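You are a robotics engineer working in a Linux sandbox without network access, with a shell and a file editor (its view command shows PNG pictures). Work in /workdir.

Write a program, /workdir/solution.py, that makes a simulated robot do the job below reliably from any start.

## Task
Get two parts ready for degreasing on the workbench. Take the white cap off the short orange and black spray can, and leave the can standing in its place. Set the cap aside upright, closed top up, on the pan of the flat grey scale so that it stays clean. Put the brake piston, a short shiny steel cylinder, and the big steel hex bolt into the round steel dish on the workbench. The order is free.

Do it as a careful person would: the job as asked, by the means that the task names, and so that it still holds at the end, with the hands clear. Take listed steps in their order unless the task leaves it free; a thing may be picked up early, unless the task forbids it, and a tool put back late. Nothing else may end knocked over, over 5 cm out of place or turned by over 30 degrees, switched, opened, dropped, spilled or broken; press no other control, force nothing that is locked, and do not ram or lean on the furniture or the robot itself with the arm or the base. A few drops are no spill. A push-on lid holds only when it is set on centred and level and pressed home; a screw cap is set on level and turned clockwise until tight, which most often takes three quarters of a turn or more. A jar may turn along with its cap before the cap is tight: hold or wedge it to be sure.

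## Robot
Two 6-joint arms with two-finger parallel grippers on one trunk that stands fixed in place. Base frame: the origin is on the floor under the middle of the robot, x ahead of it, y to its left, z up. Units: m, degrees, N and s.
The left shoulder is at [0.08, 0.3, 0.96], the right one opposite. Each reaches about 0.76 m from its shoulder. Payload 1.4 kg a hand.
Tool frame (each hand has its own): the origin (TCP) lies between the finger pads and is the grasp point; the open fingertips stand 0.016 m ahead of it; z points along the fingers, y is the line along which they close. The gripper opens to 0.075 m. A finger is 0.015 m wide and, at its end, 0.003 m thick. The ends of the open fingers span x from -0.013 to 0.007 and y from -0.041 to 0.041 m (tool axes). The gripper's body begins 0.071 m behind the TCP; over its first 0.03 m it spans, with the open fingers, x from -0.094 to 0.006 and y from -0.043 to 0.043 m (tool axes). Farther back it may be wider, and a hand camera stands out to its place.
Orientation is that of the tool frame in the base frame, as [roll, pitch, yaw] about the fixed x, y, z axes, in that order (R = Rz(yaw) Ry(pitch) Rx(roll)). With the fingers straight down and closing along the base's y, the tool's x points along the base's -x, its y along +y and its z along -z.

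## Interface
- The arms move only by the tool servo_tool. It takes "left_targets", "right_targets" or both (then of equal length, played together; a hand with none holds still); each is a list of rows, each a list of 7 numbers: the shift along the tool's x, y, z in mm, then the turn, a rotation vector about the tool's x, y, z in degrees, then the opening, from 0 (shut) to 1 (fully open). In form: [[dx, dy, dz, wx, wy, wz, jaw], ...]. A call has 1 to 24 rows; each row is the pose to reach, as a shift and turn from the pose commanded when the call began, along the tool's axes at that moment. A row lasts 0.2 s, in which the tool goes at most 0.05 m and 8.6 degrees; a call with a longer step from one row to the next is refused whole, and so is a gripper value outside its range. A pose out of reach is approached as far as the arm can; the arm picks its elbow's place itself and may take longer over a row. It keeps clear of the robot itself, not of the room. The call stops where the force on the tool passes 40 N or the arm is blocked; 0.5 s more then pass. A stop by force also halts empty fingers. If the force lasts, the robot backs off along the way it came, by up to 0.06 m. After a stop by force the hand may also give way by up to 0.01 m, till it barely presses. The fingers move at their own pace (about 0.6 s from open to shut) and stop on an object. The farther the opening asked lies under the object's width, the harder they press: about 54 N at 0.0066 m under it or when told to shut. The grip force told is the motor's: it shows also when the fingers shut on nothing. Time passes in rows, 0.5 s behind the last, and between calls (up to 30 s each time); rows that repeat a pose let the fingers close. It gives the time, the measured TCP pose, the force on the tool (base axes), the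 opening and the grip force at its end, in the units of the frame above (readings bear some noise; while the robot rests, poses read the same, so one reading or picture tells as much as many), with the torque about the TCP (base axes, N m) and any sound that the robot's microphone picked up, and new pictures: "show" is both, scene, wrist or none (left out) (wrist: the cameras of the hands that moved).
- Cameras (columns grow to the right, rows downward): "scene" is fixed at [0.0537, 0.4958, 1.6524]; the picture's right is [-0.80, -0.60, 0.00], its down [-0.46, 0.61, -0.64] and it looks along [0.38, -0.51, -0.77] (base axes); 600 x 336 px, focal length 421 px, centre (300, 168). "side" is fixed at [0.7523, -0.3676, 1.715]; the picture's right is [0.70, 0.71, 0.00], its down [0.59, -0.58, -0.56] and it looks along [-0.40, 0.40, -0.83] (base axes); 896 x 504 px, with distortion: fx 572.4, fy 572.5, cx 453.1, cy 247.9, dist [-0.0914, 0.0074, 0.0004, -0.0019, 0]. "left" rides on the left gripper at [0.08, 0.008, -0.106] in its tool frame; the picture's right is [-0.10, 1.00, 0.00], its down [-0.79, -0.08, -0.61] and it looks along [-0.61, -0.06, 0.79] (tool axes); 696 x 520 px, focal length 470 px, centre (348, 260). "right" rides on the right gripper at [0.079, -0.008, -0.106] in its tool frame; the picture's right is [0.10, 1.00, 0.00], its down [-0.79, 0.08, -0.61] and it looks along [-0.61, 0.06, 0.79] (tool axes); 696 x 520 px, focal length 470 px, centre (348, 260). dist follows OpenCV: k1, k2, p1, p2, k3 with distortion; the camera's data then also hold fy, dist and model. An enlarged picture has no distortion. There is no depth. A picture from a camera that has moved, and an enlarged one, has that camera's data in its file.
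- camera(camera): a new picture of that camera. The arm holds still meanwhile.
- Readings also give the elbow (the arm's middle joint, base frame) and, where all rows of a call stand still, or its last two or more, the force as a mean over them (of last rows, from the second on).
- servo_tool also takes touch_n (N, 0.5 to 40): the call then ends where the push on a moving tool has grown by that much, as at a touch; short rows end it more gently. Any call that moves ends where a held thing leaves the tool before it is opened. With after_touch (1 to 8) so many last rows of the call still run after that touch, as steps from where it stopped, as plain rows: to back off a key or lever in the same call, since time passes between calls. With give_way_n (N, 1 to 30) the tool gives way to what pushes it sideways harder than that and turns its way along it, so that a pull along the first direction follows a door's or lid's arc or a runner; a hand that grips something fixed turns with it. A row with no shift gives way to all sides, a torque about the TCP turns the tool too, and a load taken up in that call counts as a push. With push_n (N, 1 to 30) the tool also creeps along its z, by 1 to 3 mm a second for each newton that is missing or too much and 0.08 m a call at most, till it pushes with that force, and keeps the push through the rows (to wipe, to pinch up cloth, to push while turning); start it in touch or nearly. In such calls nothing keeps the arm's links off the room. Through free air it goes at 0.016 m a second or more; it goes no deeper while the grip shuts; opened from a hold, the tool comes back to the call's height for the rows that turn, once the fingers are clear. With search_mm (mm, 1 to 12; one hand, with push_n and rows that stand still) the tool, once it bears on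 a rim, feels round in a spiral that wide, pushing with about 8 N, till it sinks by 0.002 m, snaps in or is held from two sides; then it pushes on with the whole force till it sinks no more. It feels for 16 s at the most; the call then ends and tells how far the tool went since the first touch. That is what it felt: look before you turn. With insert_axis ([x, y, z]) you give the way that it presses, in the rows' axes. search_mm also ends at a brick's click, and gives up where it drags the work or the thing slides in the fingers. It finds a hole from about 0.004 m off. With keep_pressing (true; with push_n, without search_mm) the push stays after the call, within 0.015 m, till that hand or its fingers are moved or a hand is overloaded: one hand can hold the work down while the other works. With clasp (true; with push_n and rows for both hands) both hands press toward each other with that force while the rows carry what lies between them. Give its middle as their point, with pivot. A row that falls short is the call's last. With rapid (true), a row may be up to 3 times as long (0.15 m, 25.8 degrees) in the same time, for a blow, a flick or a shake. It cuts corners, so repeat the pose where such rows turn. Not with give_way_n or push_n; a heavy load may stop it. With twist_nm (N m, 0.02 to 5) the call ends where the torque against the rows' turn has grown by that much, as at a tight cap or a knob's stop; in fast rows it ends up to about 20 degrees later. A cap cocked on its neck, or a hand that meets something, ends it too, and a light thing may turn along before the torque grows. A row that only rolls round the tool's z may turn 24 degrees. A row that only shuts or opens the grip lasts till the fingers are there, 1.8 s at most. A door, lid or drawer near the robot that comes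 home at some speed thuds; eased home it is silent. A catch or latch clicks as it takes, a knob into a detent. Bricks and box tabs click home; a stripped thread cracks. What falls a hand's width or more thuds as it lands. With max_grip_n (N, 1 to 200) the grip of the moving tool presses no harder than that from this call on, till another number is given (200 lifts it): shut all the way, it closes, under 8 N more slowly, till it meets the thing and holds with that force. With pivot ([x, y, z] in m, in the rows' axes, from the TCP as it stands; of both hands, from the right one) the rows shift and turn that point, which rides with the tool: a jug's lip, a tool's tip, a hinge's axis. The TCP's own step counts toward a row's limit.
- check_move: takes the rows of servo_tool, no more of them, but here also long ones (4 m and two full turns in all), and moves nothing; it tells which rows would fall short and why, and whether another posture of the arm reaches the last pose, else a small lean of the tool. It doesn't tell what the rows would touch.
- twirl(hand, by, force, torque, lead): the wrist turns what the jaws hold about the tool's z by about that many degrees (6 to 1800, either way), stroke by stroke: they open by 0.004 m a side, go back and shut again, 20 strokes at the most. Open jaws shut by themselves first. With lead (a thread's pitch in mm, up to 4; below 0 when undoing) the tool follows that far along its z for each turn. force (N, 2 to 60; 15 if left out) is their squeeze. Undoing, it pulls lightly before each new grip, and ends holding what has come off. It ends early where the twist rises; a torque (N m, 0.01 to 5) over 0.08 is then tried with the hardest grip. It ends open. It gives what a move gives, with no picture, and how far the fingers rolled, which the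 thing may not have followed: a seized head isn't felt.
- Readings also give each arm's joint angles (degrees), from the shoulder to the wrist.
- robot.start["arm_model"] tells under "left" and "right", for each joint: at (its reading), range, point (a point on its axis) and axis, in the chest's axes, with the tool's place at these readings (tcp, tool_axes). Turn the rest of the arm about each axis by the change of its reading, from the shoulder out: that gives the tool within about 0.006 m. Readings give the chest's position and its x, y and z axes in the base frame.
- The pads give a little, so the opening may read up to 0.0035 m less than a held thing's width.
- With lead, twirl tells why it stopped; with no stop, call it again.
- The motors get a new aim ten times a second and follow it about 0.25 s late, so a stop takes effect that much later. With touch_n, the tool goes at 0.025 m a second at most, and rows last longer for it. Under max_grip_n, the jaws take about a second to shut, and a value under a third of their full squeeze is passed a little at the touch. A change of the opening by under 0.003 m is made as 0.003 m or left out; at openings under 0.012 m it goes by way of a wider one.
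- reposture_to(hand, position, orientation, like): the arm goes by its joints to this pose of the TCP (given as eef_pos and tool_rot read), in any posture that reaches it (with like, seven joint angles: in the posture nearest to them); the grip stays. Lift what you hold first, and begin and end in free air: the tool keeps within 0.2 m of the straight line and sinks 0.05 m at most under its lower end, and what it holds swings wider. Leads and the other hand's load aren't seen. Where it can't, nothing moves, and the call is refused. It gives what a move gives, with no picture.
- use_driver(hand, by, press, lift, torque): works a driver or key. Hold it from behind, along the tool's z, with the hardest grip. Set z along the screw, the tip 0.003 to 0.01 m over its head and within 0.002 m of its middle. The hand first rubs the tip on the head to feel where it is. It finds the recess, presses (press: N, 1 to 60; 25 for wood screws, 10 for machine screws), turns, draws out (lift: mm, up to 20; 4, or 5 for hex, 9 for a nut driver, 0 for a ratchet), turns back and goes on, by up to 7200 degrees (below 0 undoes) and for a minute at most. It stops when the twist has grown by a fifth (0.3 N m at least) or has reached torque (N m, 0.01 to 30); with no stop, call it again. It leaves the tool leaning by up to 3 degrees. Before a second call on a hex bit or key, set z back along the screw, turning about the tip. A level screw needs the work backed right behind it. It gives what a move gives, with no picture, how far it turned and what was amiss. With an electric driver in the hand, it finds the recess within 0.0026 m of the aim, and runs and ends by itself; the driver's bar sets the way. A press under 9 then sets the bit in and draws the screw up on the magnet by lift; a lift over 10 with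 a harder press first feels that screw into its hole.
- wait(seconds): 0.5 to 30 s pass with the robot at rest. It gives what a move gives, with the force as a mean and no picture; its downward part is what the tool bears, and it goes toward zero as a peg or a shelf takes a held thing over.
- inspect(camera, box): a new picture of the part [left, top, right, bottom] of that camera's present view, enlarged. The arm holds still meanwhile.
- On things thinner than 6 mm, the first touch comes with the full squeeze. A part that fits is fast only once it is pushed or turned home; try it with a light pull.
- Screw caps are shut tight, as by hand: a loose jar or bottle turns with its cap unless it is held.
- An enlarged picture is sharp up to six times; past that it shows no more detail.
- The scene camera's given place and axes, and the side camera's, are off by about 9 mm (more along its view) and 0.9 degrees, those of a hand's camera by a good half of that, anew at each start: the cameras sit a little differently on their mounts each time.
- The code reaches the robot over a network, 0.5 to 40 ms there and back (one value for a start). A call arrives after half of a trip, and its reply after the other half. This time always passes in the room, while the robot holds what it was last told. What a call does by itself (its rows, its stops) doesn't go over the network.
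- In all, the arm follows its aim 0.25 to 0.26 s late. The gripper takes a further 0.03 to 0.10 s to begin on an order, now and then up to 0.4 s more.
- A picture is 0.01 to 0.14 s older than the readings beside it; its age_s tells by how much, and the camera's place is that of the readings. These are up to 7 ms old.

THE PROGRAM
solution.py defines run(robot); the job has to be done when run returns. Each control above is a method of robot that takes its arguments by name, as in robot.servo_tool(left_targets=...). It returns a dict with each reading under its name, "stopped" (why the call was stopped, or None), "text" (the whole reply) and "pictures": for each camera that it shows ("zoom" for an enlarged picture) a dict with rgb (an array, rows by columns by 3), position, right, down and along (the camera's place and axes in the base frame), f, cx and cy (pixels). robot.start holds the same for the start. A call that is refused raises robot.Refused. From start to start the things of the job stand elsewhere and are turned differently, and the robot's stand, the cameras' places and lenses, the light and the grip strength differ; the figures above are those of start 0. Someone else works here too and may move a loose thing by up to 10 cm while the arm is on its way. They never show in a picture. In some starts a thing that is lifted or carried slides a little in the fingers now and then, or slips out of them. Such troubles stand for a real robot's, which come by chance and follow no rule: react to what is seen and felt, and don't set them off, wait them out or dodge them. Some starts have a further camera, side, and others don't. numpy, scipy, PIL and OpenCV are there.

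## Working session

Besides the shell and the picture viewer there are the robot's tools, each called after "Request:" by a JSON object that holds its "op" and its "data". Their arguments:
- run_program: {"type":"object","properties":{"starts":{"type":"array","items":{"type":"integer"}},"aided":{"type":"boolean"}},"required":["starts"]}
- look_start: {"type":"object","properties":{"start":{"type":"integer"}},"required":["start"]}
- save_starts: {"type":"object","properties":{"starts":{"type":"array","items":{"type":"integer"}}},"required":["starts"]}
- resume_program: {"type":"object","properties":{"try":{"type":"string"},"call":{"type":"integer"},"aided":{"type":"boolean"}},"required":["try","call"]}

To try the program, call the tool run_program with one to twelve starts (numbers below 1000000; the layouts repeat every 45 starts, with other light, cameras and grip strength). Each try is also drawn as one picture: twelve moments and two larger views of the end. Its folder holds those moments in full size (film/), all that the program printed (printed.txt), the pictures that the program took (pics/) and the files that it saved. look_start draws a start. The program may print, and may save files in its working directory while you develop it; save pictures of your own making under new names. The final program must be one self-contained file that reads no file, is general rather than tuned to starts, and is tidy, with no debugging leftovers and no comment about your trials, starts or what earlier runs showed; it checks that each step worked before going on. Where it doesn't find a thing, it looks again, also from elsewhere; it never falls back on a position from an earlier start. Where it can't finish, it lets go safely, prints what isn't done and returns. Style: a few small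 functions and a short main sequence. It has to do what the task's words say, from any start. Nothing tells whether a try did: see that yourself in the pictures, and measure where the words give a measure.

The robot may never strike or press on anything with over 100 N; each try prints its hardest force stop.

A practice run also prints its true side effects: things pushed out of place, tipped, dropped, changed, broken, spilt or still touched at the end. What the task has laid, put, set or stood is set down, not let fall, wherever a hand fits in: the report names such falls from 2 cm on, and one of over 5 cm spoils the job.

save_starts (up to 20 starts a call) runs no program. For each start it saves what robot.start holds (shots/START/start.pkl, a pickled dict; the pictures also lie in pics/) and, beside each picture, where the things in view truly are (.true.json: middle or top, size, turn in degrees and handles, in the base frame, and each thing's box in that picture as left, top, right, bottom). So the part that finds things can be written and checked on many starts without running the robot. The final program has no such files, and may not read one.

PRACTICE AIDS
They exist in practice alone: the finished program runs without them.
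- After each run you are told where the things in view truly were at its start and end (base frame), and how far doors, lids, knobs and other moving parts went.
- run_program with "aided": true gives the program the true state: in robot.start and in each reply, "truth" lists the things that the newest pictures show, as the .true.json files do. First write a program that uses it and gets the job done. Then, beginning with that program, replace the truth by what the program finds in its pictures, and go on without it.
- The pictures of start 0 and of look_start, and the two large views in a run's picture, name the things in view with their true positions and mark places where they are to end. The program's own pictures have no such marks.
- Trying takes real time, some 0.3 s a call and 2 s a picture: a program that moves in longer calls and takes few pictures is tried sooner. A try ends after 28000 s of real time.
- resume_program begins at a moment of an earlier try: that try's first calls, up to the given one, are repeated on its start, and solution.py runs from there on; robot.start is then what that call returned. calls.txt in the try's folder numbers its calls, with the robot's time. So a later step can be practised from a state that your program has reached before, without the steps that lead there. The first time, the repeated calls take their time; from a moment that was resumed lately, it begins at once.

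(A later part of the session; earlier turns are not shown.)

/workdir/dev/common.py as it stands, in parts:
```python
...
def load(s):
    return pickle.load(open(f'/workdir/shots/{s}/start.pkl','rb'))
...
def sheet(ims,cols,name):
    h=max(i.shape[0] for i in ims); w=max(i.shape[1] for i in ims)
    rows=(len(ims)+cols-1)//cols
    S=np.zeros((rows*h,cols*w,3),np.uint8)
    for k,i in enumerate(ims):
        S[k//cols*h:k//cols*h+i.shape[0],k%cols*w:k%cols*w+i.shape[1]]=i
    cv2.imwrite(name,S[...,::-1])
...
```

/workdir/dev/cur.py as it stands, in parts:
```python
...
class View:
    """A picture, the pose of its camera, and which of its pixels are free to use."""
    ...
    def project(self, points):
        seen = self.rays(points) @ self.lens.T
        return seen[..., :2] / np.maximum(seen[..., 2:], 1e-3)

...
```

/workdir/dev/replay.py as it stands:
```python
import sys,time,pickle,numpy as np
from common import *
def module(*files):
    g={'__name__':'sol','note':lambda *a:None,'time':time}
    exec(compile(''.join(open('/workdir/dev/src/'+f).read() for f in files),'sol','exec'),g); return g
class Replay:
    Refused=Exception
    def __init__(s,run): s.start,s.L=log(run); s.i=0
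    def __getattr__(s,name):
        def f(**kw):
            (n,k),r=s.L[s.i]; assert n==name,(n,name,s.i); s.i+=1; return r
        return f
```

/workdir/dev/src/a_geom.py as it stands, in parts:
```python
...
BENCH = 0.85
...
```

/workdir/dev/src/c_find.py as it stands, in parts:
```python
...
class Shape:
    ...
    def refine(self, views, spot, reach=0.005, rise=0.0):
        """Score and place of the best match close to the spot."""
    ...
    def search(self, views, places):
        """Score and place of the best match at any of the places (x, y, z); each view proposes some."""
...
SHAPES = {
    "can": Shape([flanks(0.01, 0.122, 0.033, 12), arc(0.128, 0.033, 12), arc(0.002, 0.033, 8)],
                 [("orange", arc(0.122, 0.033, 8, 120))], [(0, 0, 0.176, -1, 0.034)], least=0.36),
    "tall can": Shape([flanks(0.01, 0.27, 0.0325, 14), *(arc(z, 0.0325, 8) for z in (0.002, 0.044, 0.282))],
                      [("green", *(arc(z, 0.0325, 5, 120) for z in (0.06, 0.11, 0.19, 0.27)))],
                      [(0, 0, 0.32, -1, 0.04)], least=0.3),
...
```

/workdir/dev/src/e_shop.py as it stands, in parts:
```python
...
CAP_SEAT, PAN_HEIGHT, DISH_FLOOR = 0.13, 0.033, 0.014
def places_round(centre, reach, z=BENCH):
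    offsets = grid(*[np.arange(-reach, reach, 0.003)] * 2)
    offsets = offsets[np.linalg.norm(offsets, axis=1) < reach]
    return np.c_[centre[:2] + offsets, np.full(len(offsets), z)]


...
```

```bash
cd /workdir/dev; cat > t_dish.py <<'E'
from t_plan import *
import glob
def views(rec):
    out=[]
    for jpg,lens,pose,free in rec:
        v=View({'rgb':cv2.imdecode(jpg,1),'f':lens[0,0],'cx':lens[0,2]+.5,'cy':lens[1,2]+.5},pose); v.free=cv2.imdecode(free,0); out.append(v)
    return out
def bare(shape,**k):
    import copy; s=copy.copy(shape); s.parts=s.parts[:1]; return s
if __name__=='__main__':
  ims=[]
  for f in sorted(glob.glob(sys.argv[1]+'/views.pkl')):
    V=pickle.load(open(f,'rb')); first,last=views(V[0][3]),views(V[-1][3]); spots,T=V[-1][1:3]; row=f.split('/')[-2]
    for n in('piston','bolt'):
        if n not in spots or spots[n][2]<BENCH+.01: continue
        off=spots['dish'][:2]-T['dish'][0][:2]; sp=spots[n]; row+=f' | {n} err {(sp[:2]-off-T[n][0][:2])*1000//1}'+(f' {(np.degrees(sp[3])-T[n][2]+90)%180-90:.0f}' if n=='bolt' else '')
        for sh in (SHAPES[n],bare(SHAPES[n])):
            r=[[max(sh.refine(vs,sp+[0,0,0,a],reach=.012)[0] for a in ((0,np.pi) if n=='bolt' else (0,))) for vs in (vv,)] for vv in (last,first)]
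            row+=' %.2f/%.2f'%(r[0][0],r[1][0])
    print(row,flush=True)
    c=last[0].project(spots['dish'][:3]).astype(int); ims.append(cv2.resize(last[0].rgb[max(c[1]-110,0):c[1]+90,max(c[0]-110,0):c[0]+110],(220,200)))
  sheet(ims,7,'a.png')
E
python t_dish.py '../runs/026*'
```

```text
Traceback (most recent call last):
  File "/workdir/dev/t_dish.py", line 16, in <module>
    off=spots['dish'][:2]-T['dish'][0][:2]; sp=spots[n]; row+=f' | {n} err {(sp[:2]-off-T[n][0][:2])*1000//1}'+(f' {(np.degrees(sp[3])-T[n][2]+90)%180-90:.0f}' if n=='bolt' else '')
        ~~~~~^^^^^^^^
KeyError: 'dish'
```

View /workdir/dev/a.png

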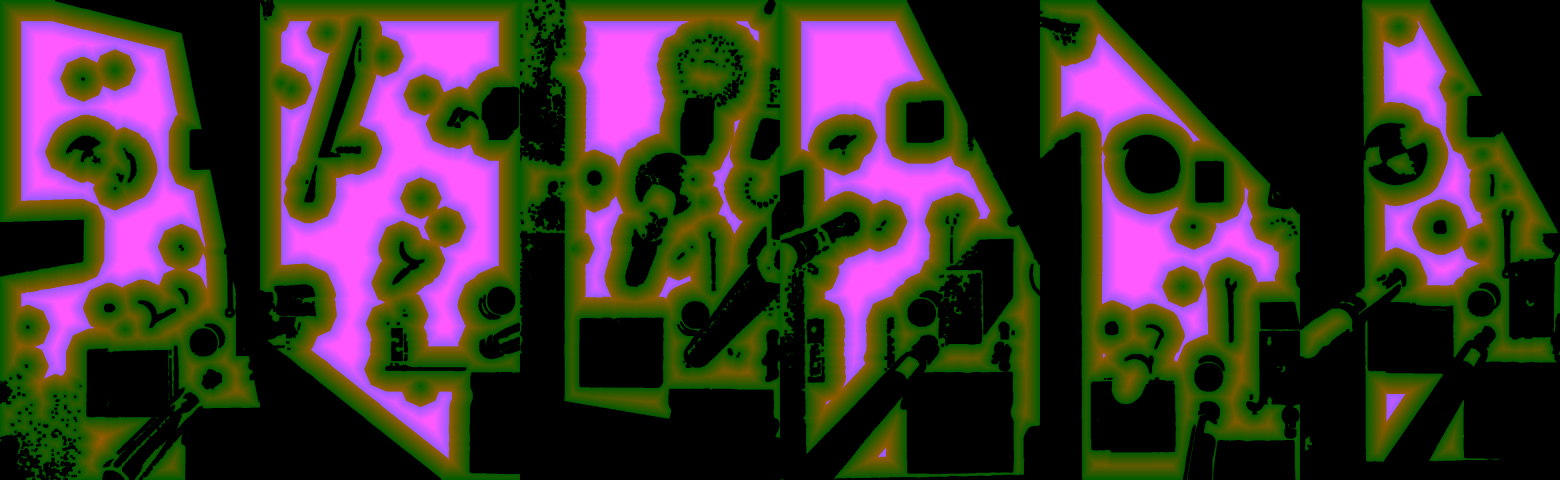

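```bash
cd /workdir/dev; sed -i "s/; row=f.split('\/')\[-2\]/; row=f.split('\/')[-2]; spots['dish']=SHAPES['dish'].search(last,places_round(T['dish'][0],.03))[1]/" t_dish.py; python t_dish.py '../runs/026*'
```

```text
026_start10 | piston err [ 3. -1.] 0.31/0.12 0.57/0.22 | bolt err [-7. -6.] 1 0.19/0.03 0.45/0.11
026_start11 | piston err [1. 2.] 0.41/0.06 0.57/0.09 | bolt err [ -1. -11.] 0 0.19/0.03 0.45/0.09
026_start17 | piston err [6. 9.] 0.34/0.09 0.52/0.16 | bolt err [-7. -2.] 0 0.22/0.02 0.41/0.07
026_start20 | piston err [-5. -3.] 0.28/0.05 0.57/0.12
026_start23 | piston err [6. 2.] 0.26/0.07 0.43/0.14 | bolt err [-9.  0.] -87 0.03/0.02 0.11/0.07
026_start28 | piston err [-1.  2.] 0.51/0.06 0.65/0.11 | bolt err [ 1. -2.] 1 0.14/0.03 0.44/0.15
026_start29 | piston err [ 0. -2.] 0.41/0.08 0.63/0.16 | bolt err [-10.   3.] 2 0.18/0.04 0.54/0.09
```

View /workdir/dev/a.png

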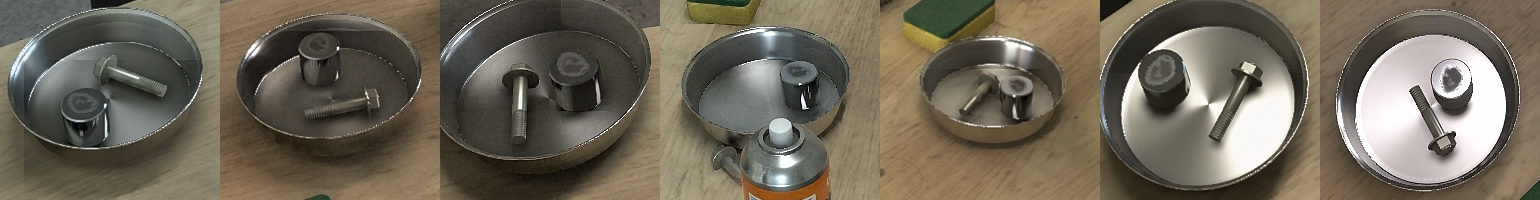

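```bash
cd /workdir/dev; cat > t_dish2.py <<'E'
from t_dish import *
for f in sorted(glob.glob(sys.argv[1]+'/views.pkl'))[int(sys.argv[2])::2]:
    V=pickle.load(open(f,'rb')); seen=set(); row=f.split('/')[-2]
    for _,spots,T,rec in V:
        if 'dish' not in T: continue
        key=tuple(n in T and np.hypot(*(T[n][0]-T['dish'][0])[:2])<.06 for n in('piston','bolt'))
        if key in seen: continue
        seen.add(key); vs=views(rec); d=SHAPES['dish'].search(vs,places_round(T['dish'][0],.03))[1]; row+=' |'
        for n,k in zip(('piston','bolt'),key):
            sh=bare(SHAPES[n]); sh.least=.33; t=time.process_time(); sc,sp=sh.search(vs,places_round(d,.046,BENCH+DISH_FLOOR)); row+=f' {n[0]}{"+" if k else "-"}{sc:.2f}'
            if k: row+='(%.0f)'%(1000*np.hypot(*(sp[:2]-d[:2]-T[n][0][:2]+T['dish'][0][:2])))
    print(row,'%.0fs'%(time.process_time()-t),flush=True)
E
(python t_dish2.py '../runs/026*' 0 > p0.txt & python t_dish2.py '../runs/026*' 1 > p1.txt; wait); cat p0.txt p1.txt
```

```text
026_start10 | p-0.22 b-0.22 | p+0.60(1) b-0.23 | p+0.58(1) b+0.46(0) 0s
026_start17 | p-0.19 b-0.26 | p+0.53(1) b+0.42(2) 2s
026_start23 | p-0.22 b-0.24 | p+0.40(2) b+0.34(1) 1s
026_start29 | p-0.18 b-0.22 | p+0.64(1) b+0.53(1) 0s
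026_start11 | p-0.18 b-0.19 | p+0.57(1) b+0.44(2) 4s
026_start20 | p-0.20 b-0.23 | p+0.53(3) b-0.22 4s
026_start28 | p-0.24 b-0.25 | p+0.66(1) b-0.23 | p+0.64(2) b+0.47(1) 0s
```

```bash
cd /workdir/runs; for n in cap piston bolt can "tall can" dish scale; do echo "== $n"; cat 015_*/notes.txt 023_*/notes.txt 026_*/notes.txt | grep "^search ($n [0-9][0-9]\? " | python3 -c "
import sys,re,collections
D=collections.defaultdict(list)
for l in sys.stdin:
    m=re.match(r'search \([a-z ]+ (\d+) \(([-\d.e]+) \[([-\d.]+), ([-\d.]+), ([-\d.]+)',l)
    if int(m[1])>3: D[m[5]].append(round(float(m[2])*100))
for k,v in D.items(): v=sorted(v); print(k,len(v),sorted(set(v)))
"; done
```

```text
== cap
0.98 68 [15, 16, 17, 18, 19, 20, 21, 22, 23, 24, 25, 26, 27, 28, 31, 32, 57, 58, 59, 61, 62, 63, 64, 65, 66, 67, 70, 71, 73]
0.883 66 [13, 14, 15, 16, 17, 18, 19, 20, 21, 22, 62, 65, 67, 71, 72, 75, 77, 79, 80, 81, 82, 83]
0.85 71 [23, 25, 27, 28, 29, 30, 31, 32, 33, 34, 35, 36, 37, 38, 39, 41, 42]
== piston
0.864 30 [10, 11, 12, 13, 14, 15, 17, 18, 20, 21]
0.85 30 [61, 65, 67, 69, 71, 72, 73, 74, 75, 76, 79, 82]
== bolt
0.864 44 [7, 8, 9, 12, 13, 14, 15, 16, 17, 18, 27]
0.85 44 [30, 32, 34, 36, 39, 40, 41, 43, 44, 45, 46, 47, 48, 49, 50, 51, 53, 62]
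== can
0.85 71 [14, 16, 58, 60, 61, 62, 63, 64, 65, 66, 67, 68, 69, 70, 71, 72, 73, 74, 76, 77, 78, 80]
== tall can
0.85 71 [30, 35, 41, 42, 43, 44, 45, 47, 48, 50, 51, 53, 54, 55, 56, 57, 58, 59, 60, 61, 62, 63, 64, 65, 66, 67, 70, 72, 73, 75]
== dish
0.85 71 [61, 63, 65, 66, 67, 68, 69, 70, 71, 74, 75, 76, 77, 78, 79, 80, 81, 82, 83, 84, 85]
== scale
0.85 71 [43, 44, 46, 47, 51, 52, 53, 58, 60, 61, 62, 63, 64, 65, 66, 67, 68, 69, 70, 71, 72, 73, 74, 75, 76, 77, 78, 81, 82]
```

```bash
cd /workdir/dev; ls; ls src; wc -l src/*; cat mk.sh; cat src/a_geom.py src/b_view.py
```

```text
a.png
b.png
base.py
c1.png
c2.png
c3.png
c4.png
cache
carve.npy
carve.py
common.py
cur.py
data.py
ed.py
fitmodel.py
fixedcams.pkl
herr.pkl
herr.py
herr.txt
kin.py
map.npy
mk.sh
mkmap.py
n.sh
o1.txt
o2.txt
old
p0.txt
p1.txt
reg.py
replay.py
sh.py
show.py
snap.py
src
t17.py
t20.py
t_cal.py
t_col.py
t_crop.py
t_dish.py
t_dish2.py
t_false.py
t_fing.py
t_fit.py
t_joint.py
t_lay.py
t_list.py
t_mem.py
t_mount.py
t_opt.py
t_over.py
t_over2.py
t_plan.py
t_search.py
t_show.py
t_stiff.py
t_tips.py
t_wood.py
tips.py
twohand.py
x1.py
x_base.py
a_geom.py
b_view.py
c_find.py
d_arm.py
e_shop.py
f_job.py
x_skew.py
y_snap.py
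z_dev.py
  138 src/a_geom.py
  122 src/b_view.py
  147 src/c_find.py
  215 src/d_arm.py
  156 src/e_shop.py
  348 src/f_job.py
   27 src/x_skew.py
    9 src/y_snap.py
   81 src/z_dev.py
 1243 total
#!/bin/bash
cd /workdir/dev/src; cat [a-f]_*.py $1 > /workdir/solution.py; cd /workdir; python -c "import solution"
"""Spray cap onto the scale; brake piston and hex bolt into the steel dish.

The hands are calibrated against the scene camera by the grain of the bench top.
Things are found by matching their shapes in several views, and are looked at
again before every grip and set-down. Poses are 4 x 4 matrices in the base frame.
A spot is a thing's (x, y, z of its foot, yaw). Lengths are metres.
"""
from functools import cached_property

import cv2
import numpy as np
from scipy.optimize import least_squares
from scipy.spatial.transform import Rotation

BENCH = 0.85
FULL_OPENING = 0.075
UPPER_ARM, FOREARM = 0.264, 0.2522
JOINT_LOW = np.radians([-140, -85, -30, -72, -86, -116])
JOINT_HIGH = np.radians([140, 115, 158, 100, 86, 116])
RANDOM = np.random.default_rng(0)


class Trouble(Exception):
    """A step did not work; the hands withdraw and the bench is looked over again."""


# ---------------------------------------------------------------- geometry

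def grid(*axes):
    return np.stack(np.meshgrid(*axes, indexing="ij"), -1).reshape(-1, len(axes))


def shift(x, y, z):
    pose = np.tile(np.eye(4), np.broadcast(x, y, z).shape + (1, 1))
    pose[..., 0, 3], pose[..., 1, 3], pose[..., 2, 3] = x, y, z
    return pose


def turn(axis, angle):
    i, j = (axis + 1) % 3, (axis + 2) % 3
    pose = np.tile(np.eye(4), np.shape(angle) + (1, 1))
    pose[..., i, i] = pose[..., j, j] = np.cos(angle)
    pose[..., j, i], pose[..., i, j] = np.sin(angle), -np.sin(angle)
    return pose


def frame(position, rotation):
    pose = shift(*position)
    pose[:3, :3] = rotation.as_matrix()
    return pose


def twist(six):
    return frame(six[:3], Rotation.from_rotvec(six[3:]))


def place(pose, points):
    """Points given in the axes of one pose, or of many, in the base frame."""
    return points @ np.swapaxes(pose[..., :3, :3], -1, -2) + pose[..., None, :3, 3]


def aim(point, heading, tilt, roll=0.0):
    """Tool pose with the fingers `tilt` degrees up from straight down."""
    return (shift(*np.moveaxis(point, -1, 0)) @ turn(2, np.radians(heading))
            @ turn(1, np.radians(180 - tilt)) @ turn(2, np.radians(roll)))


def raised(pose, up, back=0.0):
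    """The pose moved up, and back along its fingers."""
    return shift(0, 0, up) @ pose @ shift(0, 0, -back)


def links(base, q):
    """Elbow, wrist and tool poses at the joint angles q."""
    q = np.moveaxis(q, -1, 0)
    shoulder = shift(*base) @ turn(2, q[0]) @ shift(0.02, 0, 0) @ turn(1, q[1])
    elbow = shoulder @ shift(0, 0, UPPER_ARM) @ turn(1, q[2])
    wrist = elbow @ shift(0, 0, FOREARM) @ turn(1, q[3])
    flange = wrist @ shift(0, 0, 0.074) @ turn(0, q[4]) @ turn(2, q[5])
    return elbow, wrist, flange @ shift(0.044, 0, 0.1663)


def joints(base, tool):
    """Joint angles for tool poses, and the reach that is left to spare."""
    x, y, z = np.moveaxis((tool @ shift(-0.044, 0, -0.1663))[..., :3, 3] - base, -1, 0)
    yaw = np.arctan2(y, x)
    m = turn(2, -yaw) @ tool
    pitch = np.arctan2(m[..., 0, 2], m[..., 2, 2]) % (2 * np.pi)
    out, up = np.hypot(x, y) - 0.02 - 0.074 * np.sin(pitch), z - 0.074 * np.cos(pitch)
    cosine = (out ** 2 + up ** 2 - UPPER_ARM ** 2 - FOREARM ** 2) / (2 * UPPER_ARM * FOREARM)
    bend = np.arccos(np.clip(cosine, -1, 1))
    lean = np.arctan2(out, up) - np.arctan2(FOREARM * np.sin(bend), UPPER_ARM + FOREARM * np.cos(bend))
    q = [yaw, lean, bend, pitch - lean - bend, np.arcsin(np.clip(-m[..., 1, 2], -1, 1)),
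         np.arctan2(m[..., 1, 0], m[..., 1, 1])]
    return np.stack(q, -1), UPPER_ARM + FOREARM - np.hypot(out, up)


def ball_gaps(balls, others):
    """For each ball (x, y, z, radius), the gap to the nearest of the others."""
    a, b = np.float32(balls), np.float32(others)
    squares = ((a[..., :3] ** 2).sum(-1)[..., None] + (b[..., :3] ** 2).sum(-1)[..., None, :]
               - 2 * a[..., :3] @ np.swapaxes(b[..., :3], -1, -2))
    return (np.sqrt(abs(squares)) - b[..., None, :, 3]).min(-1) - a[..., 3]


def drum_gaps(balls, drums):
    """For each ball, the gap to the nearest upright drum (x, y, bottom, top, bore, radius)."""
    x, y, z, size = np.float32(np.moveaxis(balls, -1, 0))
    gaps = np.ones_like(x)
    for centre_x, centre_y, _, top, bore, radius in drums:
        off = np.hypot(x - centre_x, y - centre_y)
        out, up = np.maximum(off - radius, bore - off), z - top
        gaps = np.minimum(gaps, np.where((out > 0) & (up > 0), np.hypot(out, up), np.maximum(out, up)) - size)
    return gaps


def minimise(cost, *ranges, count):
    """The values within the ranges that cost least, bred from random ones; cost takes an array for each."""
    low, high = np.transpose(ranges)
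    trials = RANDOM.uniform(low, high, (count, len(ranges)))
    costs = np.concatenate([cost(*some.T) for some in np.array_split(trials, 1 + count // 100)])
    for spread in np.geomspace(0.1, 0.005, 16):
        best = np.argsort(costs)[:3 + count // 60]
        parent, first, second = trials[RANDOM.choice(best, (3, 5 * len(best)))]
        noise = RANDOM.normal(0, spread, parent.shape) * (high - low)
        offspring = np.clip(parent + (first - second) / 2 + noise, low, high)
        trials, costs = np.r_[trials[best], offspring], np.r_[costs[best], cost(*offspring.T)]
    return trials[costs.argmin()]


def plan(margins, *ranges, count=2400):
    """Values that make all the margins good (1 is ample, 0 is none), and the least margin."""
    def cost(*values):
        short = np.maximum(1 - np.array(margins(*values)), 0)
        return (short ** 2 + 10 * np.maximum(short - 0.8, 0)).sum(0)

    values = minimise(cost, *ranges, count=count)
    return values, min(margins(*values))


# ---------------------------------------------------------------- pictures

MAP_CORNER, MAP_CELL, MAP_SIZE = np.array([0.25, -0.6]), 0.001, (650, 1200)


def blur(image, sigma):
    return cv2.GaussianBlur(image, (0, 0), sigma)


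def camera_pose(picture):
    axes = np.transpose([picture["right"], picture["down"], picture["along"]])
    return frame(picture["position"], Rotation.from_matrix(axes))


def lens_of(picture):
    return np.array([[picture["f"], 0, picture["cx"] - 0.5], [0, picture["f"], picture["cy"] - 0.5], [0, 0, 1]])


def on_bench(pose, rays):
    """Where rays, given in the axes of a camera at this pose, meet the bench."""
    rays = rays @ pose[:3, :3].T
    return pose[:3, 3] + rays * (BENCH - pose[2, 3]) / np.minimum(rays[:, 2:], -1e-6)


class View:
    """A picture, the pose of its camera, and which of its pixels are free to use."""

    def __init__(self, picture, pose):
        self.rgb, self.lens, self.pose = picture["rgb"], lens_of(picture), pose
        self.free = np.pad(np.ones(np.subtract(self.rgb.shape[:2], 2), np.uint8), 1)

    def rays(self, points):
        return (points - self.pose[:3, 3]) @ self.pose[:3, :3]

    def project(self, points):
        seen = self.rays(points) @ self.lens.T
        return seen[..., :2] / np.maximum(seen[..., 2:], 1e-3)

    def pixels(self, seen):
        """Row and column indices of projected points; those outside fall on the border."""
        return tuple(np.clip(seen[..., 1 - k] + 0.5, 0, self.free.shape[k] - 1).astype(int) for k in (0, 1))

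    def hide_balls(self, balls):
        for centre, depth, radius in zip(self.project(balls[:, :3]), self.rays(balls[:, :3])[:, 2], balls[:, 3]):
            if depth > 1.5 * radius:
                cv2.circle(self.free, tuple(centre.astype(int)), int(radius * self.lens[0, 0] / depth), 0, -1)
        return self

    def hide_drums(self, drums):
        for x, y, bottom, top, _, radius in drums:
            angle, z = grid(np.arange(24) * np.pi / 12, [bottom, top]).T
            rims = np.c_[x + radius * np.cos(angle), y + radius * np.sin(angle), z]
            rims = rims[self.rays(rims)[:, 2] > 0.01]
            if len(rims):
                cv2.fillConvexPoly(self.free, cv2.convexHull(np.int32(self.project(rims))), 0)

    @cached_property
    def edges(self):
        """Broad and sharp edge directions, as complex numbers of twice the angle."""
        light = np.log(self.rgb + np.float32(0.1 * self.rgb.mean() + 2))
        fields = []
        for sigma, faint, rivals in ((1.3, 0.012, 1), (0.9, 0.02, 7)):
            gx, gy = (cv2.Sobel(blur(light, sigma), -1, dx, 1 - dx, scale=1 / 8) for dx in (1, 0))
            xx, xy, yy = (blur((a * b).mean(2), sigma) for a, b in ((gx, gx), (gx, gy), (gy, gy)))
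            fields.append((yy - xx - 2j * xy) / (cv2.dilate(xx + yy, np.ones((rivals, rivals))) + faint ** 2))
        return fields

    @cached_property
    def colours(self):
        """How well each pixel answers to a few descriptions, from 0 to 1; plain is like its surroundings."""
        def tone(rgb):
            red, green, blue = np.moveaxis(np.log(rgb + np.float32(4)), -1, 0)
            return np.stack([(red - green) / 0.1, (red - blue) / 0.17, green / 0.5], -1)

        here = tone(blur(self.rgb, 1))
        around = tone(cv2.resize(cv2.medianBlur(self.rgb[::4, ::4].copy(), 41), self.free.shape[::-1]))
        plain = np.exp(-np.sum((here - around) ** 2, -1))
        wood = (abs(here[..., 0] - 1.7) < 2) & (abs(here[..., 1] - 3) < 2.5) & (here[..., 2] > 6.6)
        redness, warmth, light = np.moveaxis(here - np.median(here[wood] if wood.any() else here[0], 0), -1, 0)
        maps = {"plain": plain, "odd": 1 - plain, "orange": np.minimum(redness, warmth) - 1, "green": -redness - 1,
                "dark": -2 * light, "pale": np.minimum(light + 1.5, 1.5 - warmth)}
        return {name: np.clip(values, 0, 1) for name, values in maps.items()}

    def grain(self):
        """Map of the bench's fine pattern at unit contrast, zero off the wood; columns run along x."""
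        cells = np.c_[np.eye(3, 2) * MAP_CELL, np.r_[MAP_CORNER, BENCH] - self.pose[:3, 3]]
        warp = self.lens @ self.pose[:3, :3].T @ cells
        top = np.float32(cv2.warpPerspective(self.rgb, warp, MAP_SIZE, flags=cv2.WARP_INVERSE_MAP | cv2.INTER_LINEAR))
        rows, columns = np.ogrid[:MAP_SIZE[1], :MAP_SIZE[0]]
        top[warp[2, 0] * columns + warp[2, 1] * rows + warp[2, 2] <= 0] = 0
        red, green, blue = np.log(np.moveaxis(blur(top, 1.5), 2, 0) + 4)
        wood = (abs(red - green - 0.17) < 0.22) & (abs(green - blue - 0.33) < 0.28) & (green > 3.5)
        light = np.log(top.mean(2) + 8)
        band = blur(light, 1) - blur(light, 4)
        return band / np.sqrt(blur(band ** 2, 6) + 1e-5) * cv2.erode(np.uint8(wood), np.ones((5, 5)))


def map_points(cells):
    return np.c_[MAP_CORNER + MAP_CELL * cells, np.full(len(cells), BENCH)]


def match_grain(view, reference, reach, half=20):
    """Bench points as the view has them, and where the reference map has them."""
    pattern, eye = view.grain(), view.pose[:3, 3]
    cells = grid(*(range(half, size - half, 24) for size in MAP_SIZE))
    pairs = []
    for u, v in cells[np.linalg.norm(map_points(cells) - eye, axis=1) < 3 * (eye[2] - BENCH)]:
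        patch = pattern[v - half:v + half + 1, u - half:u + half + 1]
        if (patch != 0).mean() < 0.75:
            continue
        left, top = max(0, u - half - reach), max(0, v - half - reach)
        window = reference[top:v + half + reach + 1, left:u + half + reach + 1]
        _, best, _, (du, dv) = cv2.minMaxLoc(cv2.matchTemplate(window, patch, cv2.TM_CCORR))
        if best > 0.2 * patch.size:
            pairs.append([[u, v], [left + half + du, top + half + dv]])
    pairs = np.float32(pairs).reshape(-1, 2, 2)
    if len(pairs) >= 8:
        agree = cv2.findHomography(pairs[:, 0], pairs[:, 1], cv2.RANSAC, 2.5, maxIters=4000)[1]
        pairs = pairs[agree.ravel() > 0]
    return map_points(pairs[:, 0]), map_points(pairs[:, 1])
```

```bash
cd /workdir/dev; cat src/c_find.py src/e_shop.py
```

```text
# ---------------------------------------------------------------- shapes

def arc(along, radius, count, span=150):
    """Points and tangents on a ring about the axis, centred on the side that faces the camera."""
    angle = np.radians(span) * ((np.arange(count) + 0.5) / count - 0.5)
    sin, cos = np.sin(angle), np.cos(angle)
    return np.c_[radius * sin, -radius * cos, np.full(count, along), cos, sin, 0 * sin]


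def line(start, end, count):
    run = np.subtract(end, start)
    return np.c_[np.linspace(start, end, count), np.tile(run / np.linalg.norm(run), (count, 1))]


def flanks(start, end, radius, count):
    return np.concatenate([line([x, 0, start], [x, 0, end], count) for x in (radius, -radius)])


def rectangle(near, far, half, z, count):
    corners = np.array([[near, -half, z], [far, -half, z], [far, half, z], [near, half, z]])
    sides = zip(corners, np.roll(corners, 1, 0))
    return np.concatenate([line(0.9 * a + 0.1 * b, 0.1 * a + 0.9 * b, count) for a, b in sides])


class Shape:
    """A thing's edges, colours and bulk in its own axes.

    Round things have their axis along z; `lying` is the height of that axis where it is level.
    A match counts from the score `least` on, and a view counts in full from `detail` pixels a metre on.
    """

    def __init__(self, outline, colours=(), bulk=(), least=0.4, detail=1000, turns=(0,), lying=None, boxy=False):
        self.parts = [(name, np.concatenate(rows)) for name, *rows in [("outline", *outline), *colours]]
        self.bulk, self.least, self.detail = np.array(bulk), least, detail
        self.turns, self.lying, self.boxy = np.radians(turns), lying, boxy

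    def drums(self, spot):
        """The upright drums that enclose the thing; bulk holds their x, y, height, bore and radius."""
        centres = place(shift(*spot[:3]) @ turn(2, spot[3]), self.bulk[:, :3] * [1, 1, 0])
        return np.c_[centres, spot[2] + self.bulk[:, 2], self.bulk[:, 3:]]

    def frames(self, spots, eye):
        """The shape's axes at the spots; a round shape turns its -y side to the eye."""
        frames = shift(*(spots[:, :3] + [0, 0, self.lying or 0]).T) @ turn(2, spots[:, 3])
        if not self.boxy:
            axis = frames[:, :3, 0 if self.lying else 2].copy()
            side = np.cross(frames[:, :3, 3] - eye, axis)
            side /= np.linalg.norm(side, axis=1, keepdims=True)
            frames[:, :3, :3] = np.stack([side, np.cross(axis, side), axis], -1)
        return frames

    def evidence(self, view, spots, sharp=False):
        """For each part and spot: the agreement with the view, and the share that is in sight."""
        frames = np.linalg.inv(view.pose) @ self.frames(spots, view.pose[:3, 3])
        to_picture, found = np.float32(view.lens @ frames[:, :3]), []
        for name, rows in self.parts:
            points = to_picture[..., :3] @ np.float32(rows[:, :3].T) + to_picture[..., 3:]
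            seen = points[:, :2] / np.maximum(points[:, 2:], 1e-3)
            where = view.pixels(np.moveaxis(seen, 1, -1))
            if name == "outline":
                tangents = to_picture[..., :3] @ np.float32(rows[:, 3:].T)
                run = tangents[:, :2] - seen * tangents[:, 2:]
                run = run[:, 0] - 1j * run[:, 1]
                match = (view.edges[sharp][where] * run ** 2).real / (abs(run) ** 2 + 1e-9)
            else:
                match = view.colours[name][where]
            found.append([(match * view.free[where]).mean(1), view.free[where].mean(1)])
        detail = view.lens[0, 0] / np.linalg.norm(frames[:, :3, 3], axis=1)
        return np.array(found) * np.minimum(detail / self.detail, 1) ** 3 * np.clip(3 * found[0][1] - 0.6, 0, 1)

    def sight(self, views, spot):
        return sum(self.evidence(view, spot[None])[0, 1, 0] for view in views)

    def score(self, views, spots, sharp=False):
        """Edge agreement over all the views, marked down where the colours are wrong."""
        match, sight = np.moveaxis(sum(self.evidence(view, spots, sharp) for view in views), 1, 0)
        colours = (match[1:] + 0.04) / (sight[1:] + 0.1)
        return match[0] / (sight[0] + 0.15) * np.minimum(0.2 + 1.2 * colours, 1).prod(0)

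    def refine(self, views, spot, reach=0.005, rise=0.0):
        """Score and place of the best match close to the spot."""
        swing = (len(self.turns) > 1) / abs(self.parts[0][1][:, :3]).max()
        for step, spans in ((0.0012, (reach, reach, rise, 0.005 * bool(swing))),
                            (0.0005, 0.0015 * np.array([1, 1, bool(rise), bool(swing)]))):
            steps = grid(*(np.arange(-int(span / step), int(span / step) + 1) for span in spans))
            spots = spot + steps * step * [1, 1, 1, swing]
            spot = spots[self.score(views, spots, sharp=step < 0.001).argmax()]
        return self.score(views, spot[None])[0], spot

    def search(self, views, places):
        """Score and place of the best match at any of the places (x, y, z); each view proposes some."""
        best = 0.0, np.r_[places[0], 0]
        for view in views:
            shown = places[view.free[view.pixels(view.project(places))] > 0]
            spots = np.c_[np.repeat(shown, len(self.turns), 0), np.tile(self.turns, len(shown))]
            if not len(spots):
                continue
            scores = np.concatenate([self.score([view], some) for some in np.array_split(spots, 1 + len(spots) // 20000)])
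            for _ in range(6):
                proposed = spots[scores.argmax()]
                scores[np.linalg.norm(spots[:, :2] - proposed[:2], axis=1) < 0.02] = -1
                best = max(best, self.refine(views, proposed), key=lambda match: match[0])
            if best[0] > self.least + 0.12:
                break
        return best


SHAPES = {
    "can": Shape([flanks(0.01, 0.122, 0.033, 12), arc(0.128, 0.033, 12), arc(0.002, 0.033, 8)],
                 [("orange", arc(0.122, 0.033, 8, 120))], [(0, 0, 0.176, -1, 0.034)], least=0.36),
    "tall can": Shape([flanks(0.01, 0.27, 0.0325, 14), *(arc(z, 0.0325, 8) for z in (0.002, 0.044, 0.282))],
                      [("green", *(arc(z, 0.0325, 5, 120) for z in (0.06, 0.11, 0.19, 0.27)))],
                      [(0, 0, 0.32, -1, 0.04)], least=0.3),
    "scale": Shape([rectangle(-0.072, 0.072, 0.075, 0.033, 6), rectangle(-0.125, 0.075, 0.08, 0.029, 6)],
                   [("dark", line([-0.119, -0.07, 0.029], [-0.119, 0.07, 0.029], 8))],
                   [(x, y, 0.033, -1, 0.045) for x in (-0.09, -0.025, 0.04) for y in (-0.045, 0, 0.045)],
                   least=0.45, turns=range(-12, 13, 3), boxy=True),
    "dish": Shape([arc(0.042, 0.074, 40, 360)], [], [(0, 0, 0.044, -1, 0.076)], least=0.48),
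    "cap": Shape([arc(0.0445, 0.0318, 20, 360), flanks(0.005, 0.038, 0.033, 5), arc(0, 0.033, 10)],
                 [("pale", arc(0.02, 0.033, 6, 100), arc(0.046, 0.02, 6, 360))], [(0, 0, 0.046, -1, 0.034)]),
    "piston": Shape([arc(0.03, 0.0167, 24, 360), flanks(0.008, 0.026, 0.017, 3), arc(0, 0.017, 4, 120)],
                    [("odd", arc(0.03, 0.013, 8, 360)), ("plain", flanks(0.005, 0.03, 0.026, 4))],
                    [(0, 0, 0.03, -1, 0.017)], least=0.44, detail=1200),
    "bolt": Shape([flanks(-0.012, 0.026, 0.005, 7), arc(0.03, 0.005, 3), arc(-0.0205, 0.0122, 10, 300),
                   arc(-0.03, 0.008, 3, 120)],
                  [("odd", flanks(-0.015, 0.026, 0.0025, 6)), ("odd", flanks(-0.027, -0.021, 0.007, 3)),
                   ("plain", flanks(-0.003, 0.032, 0.014, 4), flanks(-0.042, -0.048, 0.003, 2)),
                   ("plain", flanks(0.039, 0.047, 0.002, 3))],
                  [(-0.023, 0, 0.018, -1, 0.012), *((x, 0, 0.013, -1, 0.007) for x in (-0.006, 0.004, 0.014, 0.024))],
                  least=0.27, detail=1400, turns=range(0, 360, 12), lying=0.008),
}
DISH_WALL = np.array([(0, 0, 0, 0.042, 0.068, 0.076), (0, 0, 0, 0.027, 0.062, 0.07)])
CAPPED_CAN = Shape([flanks(0.06, 0.168, 0.033, 16), arc(0.128, 0.033, 14), arc(0.1745, 0.0318, 14)],
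                   [("orange", arc(0.122, 0.033, 8, 120))])
OPEN_FINGERS = Shape([line(np.multiply(start, [1, side, 1]), np.multiply(end, [1, side, 1]), count) / ([1000] * 3 + [1] * 3)
                      for side in (1, -1) for start, end, count in (
                          ((5, 37.5, 14.5), (-4, 37.5, 14.5), 4), ((-6, 37.5, 13), (-19, 37.5, -2.3), 5),
                          ((7, 40.2, 11.5), (7, 43.5, -8.5), 6), ((7, 45, -13), (7, 50.5, -28), 3),
                          ((6.5, 38, 14.5), (6.5, 39.3, 14.5), 2))], boxy=True)


def camera_mount(pictures, given):
    """The hand camera's pose on the tool, corrected by where the open fingers show in its pictures."""
    view = View({**pictures[0], "rgb": np.float32(np.mean([picture["rgb"] for picture in pictures], 0))}, given)
    return shift(*-OPEN_FINGERS.refine([view], np.zeros(4), reach=0.014, rise=0.014)[1][:3]) @ given


# ---------------------------------------------------------------- the bench

PARK = (0.16, -10, 1.04, -10, 25)
TOUR = [(0.27, 20, 1.02, 20, 10), (0.28, 45, 1.04, 50, 15), (0.30, 35, 1.06, 10, 20), (0.30, 0, 1.06, 25, 20),
        (0.22, 25, 1.04, 25, 25)]
CAP_SEAT, PAN_HEIGHT, DISH_FLOOR = 0.13, 0.033, 0.014


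def places_round(centre, reach, z=BENCH):
    offsets = grid(*[np.arange(-reach, reach, 0.003)] * 2)
    offsets = offsets[np.linalg.norm(offsets, axis=1) < reach]
    return np.c_[centre[:2] + offsets, np.full(len(offsets), z)]


def apart(a, b):
    return np.linalg.norm(a[..., :2] - b[..., :2], axis=-1)


class Workshop:
    """Both arms, the cameras, and where the things on the bench were last seen."""

    def __init__(self, robot):
        readings = dict(robot.start)
        self.left, self.right = self.arms = Arm(robot, readings, "left", 1), Arm(robot, readings, "right", -1)
        self.eyes, self.spots = Eyes(robot, self.arms), {}

    def spot(self, name):
        if name not in self.spots:
            raise Trouble(f"the {name} is not to be found")
        return self.spots[name]

    def stands_at(self, name, height):
        return name in self.spots and np.isclose(self.spots[name][2], BENCH + height)

    def arm_for(self, name):
        return self.left if name == "cap" else self.right

    def drums(self, names):
        return [drum for name, spot in self.spots.items() if name in names for drum in SHAPES[name].drums(spot)]

    def room(self, arm, poses, opening=None, touching=()):
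        """Least distance of the arm from the things, the bench and the other arm.

        `touching` names the things that the hand is after; its fingers and load may then meet the bench.
        """
        balls, other = arm.balls(poses, opening), self.left if arm is self.right else self.right
        gaps = np.minimum(drum_gaps(balls, self.drums(set(SHAPES) - set(touching))), ball_gaps(balls, other.balls()))
        heights = (balls[..., 2] - balls[..., 3] - BENCH)[..., 2 * len(FINGER) + len(arm.load) if touching else 0:]
        return np.minimum(gaps.min(-1), heights.min(-1))

    def margins(self, arm, poses, opening, *touching):
        """How roomy and how easy to reach a series of poses is."""
        poses = np.array(poses)
        return [self.room(arm, poses, opening, touching).min(0) / 0.02, arm.slack(poses).min(0) / 0.04]

    def travel(self, arm, goal, within=0.006):
        """Take the arm to the goal by a short way that keeps clear of everything known."""
        start, wanted = arm.pose(), 0.025 if len(arm.load) else 0.04

        def vias(up, back, goal_up, goal_back):
            angles = np.radians([arm.bearing(start[:3, 3]), arm.bearing(goal[:3, 3])])
            return np.array([shift(-b * np.cos(angle), -b * np.sin(angle), u) @ end
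                             for end, angle, u, b in zip((start, goal), angles, (up, goal_up), (back, goal_back))])

        def path(first, second):
            return np.concatenate([arm.swing(start, first, 6), arm.swing(first, second, 14), arm.swing(second, goal, 6)], -3)

        def cost(*values):
            poses = path(*vias(*values))
            lengths = 0.003 + np.linalg.norm(np.gradient(poses[..., :3, 3], axis=-2), axis=-1)
            squeeze = 3 * np.maximum(1 - self.room(arm, poses) / wanted, 0)
            return (lengths * (1 + squeeze ** 3)).sum(-1) + 100 * np.maximum(-arm.slack(vias(*values)), 0).sum(0)

        tightest = min(wanted, *self.room(arm, np.array([start, goal]))) - 0.002
        if self.room(arm, arm.way(start, goal, 30)).min() > tightest:
            return arm.reach(goal, within=within)
        stops = vias(*minimise(cost, *[(0, 0.16), (0, 0.22)] * 2, count=160))
        if self.room(arm, path(*stops)).min() < min(0.008, tightest - 0.003):
            raise Trouble(f"there is no clear way for the {arm.name} hand")
        arm.reach(*stops, goal, within=within)

    def park(self, arm):
        if apart(arm.pose()[:3, 3], arm.polar(*PARK)[:3, 3]) > 0.02:
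            self.travel(arm, arm.polar(*PARK), within=0.02)

    def tour(self, arm):
        """The hand's pictures of the bench from a few sides; they also calibrate the arm."""
        shots = []
        for pose in (arm.polar(*values) for values in TOUR):
            if self.room(arm, pose) > 0.03:
                self.travel(arm, pose, within=0.02)
                shots.append(arm.shot())
        self.park(arm)
        if not self.eyes.samples[arm]:
            arm.mount = camera_mount([shot[0] for shot in shots], arm.mount)
        for shot in shots:
            self.eyes.register(arm, shot)
        return [(arm, shot) for shot in shots]

    def haunts(self, name):
        """The sets of places where a thing may be, the likeliest first."""
        if name == "cap":
            if "can" in self.spots:
                yield places_round(self.spots["can"], 0.01, BENCH + CAP_SEAT)
            if "scale" in self.spots:
                yield places_round(self.spots["scale"], 0.08, BENCH + PAN_HEIGHT)
        if name in ("piston", "bolt") and "dish" in self.spots:
            yield places_round(self.spots["dish"], 0.046, BENCH + DISH_FLOOR)
        bench = places_round(np.array([0.4, 0.0]), 0.6)
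        bench = bench[(bench[:, 0] > 0.27) & (np.hypot(bench[:, 0] - 0.06, abs(bench[:, 1]) - 0.3) < 0.8)]
        yield bench[drum_gaps(np.c_[bench, 0 * bench[:, 0]], self.drums({"can", "tall can", "scale", "dish"})) > 0]

    def survey(self):
        """Find all the things afresh."""
        for arm in self.arms:
            self.park(arm)
        whole = self.eyes.whole()
        shots = self.tour(self.left) + self.tour(self.right)
        views = [self.eyes.view(whole)] + [arm.view(*shot) for arm, shot in shots[::-1]]
        self.spots = {name: spot for name, spot in self.spots.items() if self.stands_at(name, DISH_FLOOR)}
        for name, shape in SHAPES.items():
            if name in self.spots:
                continue
            score, spot = max((shape.search(views, places) for places in self.haunts(name)), key=lambda match: match[0])
            if score > shape.least:
                self.spots[name] = spot
            if name in ("cap", "piston"):
                for view in views:
                    view.hide_drums(self.drums({"can", "tall can", "cap", "piston"}))

    def look(self, name, arm=None):
        """Look at a thing again, unless it is hidden, and follow it if it was moved."""
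        shape, before, views = SHAPES[name], self.spot(name), []
        if arm:
            shot = arm.shot()
            self.eyes.register(arm, shot)
            views.append(arm.view(*shot))
        views.append(self.eyes.close_up(before[:3]))
        views[-1].hide_drums(self.drums({"can", "tall can"} - {name}))
        if shape.sight(views, before) < 0.3:
            return before
        score, spot = shape.refine(views, before, reach=0.012)
        if score < 0.7 * shape.least:
            score, spot = shape.search(views, places_round(before, 0.13, before[2]))
            if score < shape.least:
                raise Trouble(f"the {name} is no longer in sight")
        self.spots[name] = spot
        return spot

    def glance(self):
        """Check where the things stand that a passing arm could hit."""
        for name in ("can", "dish", "scale"):
            if name in self.spots:
                self.look(name)
```

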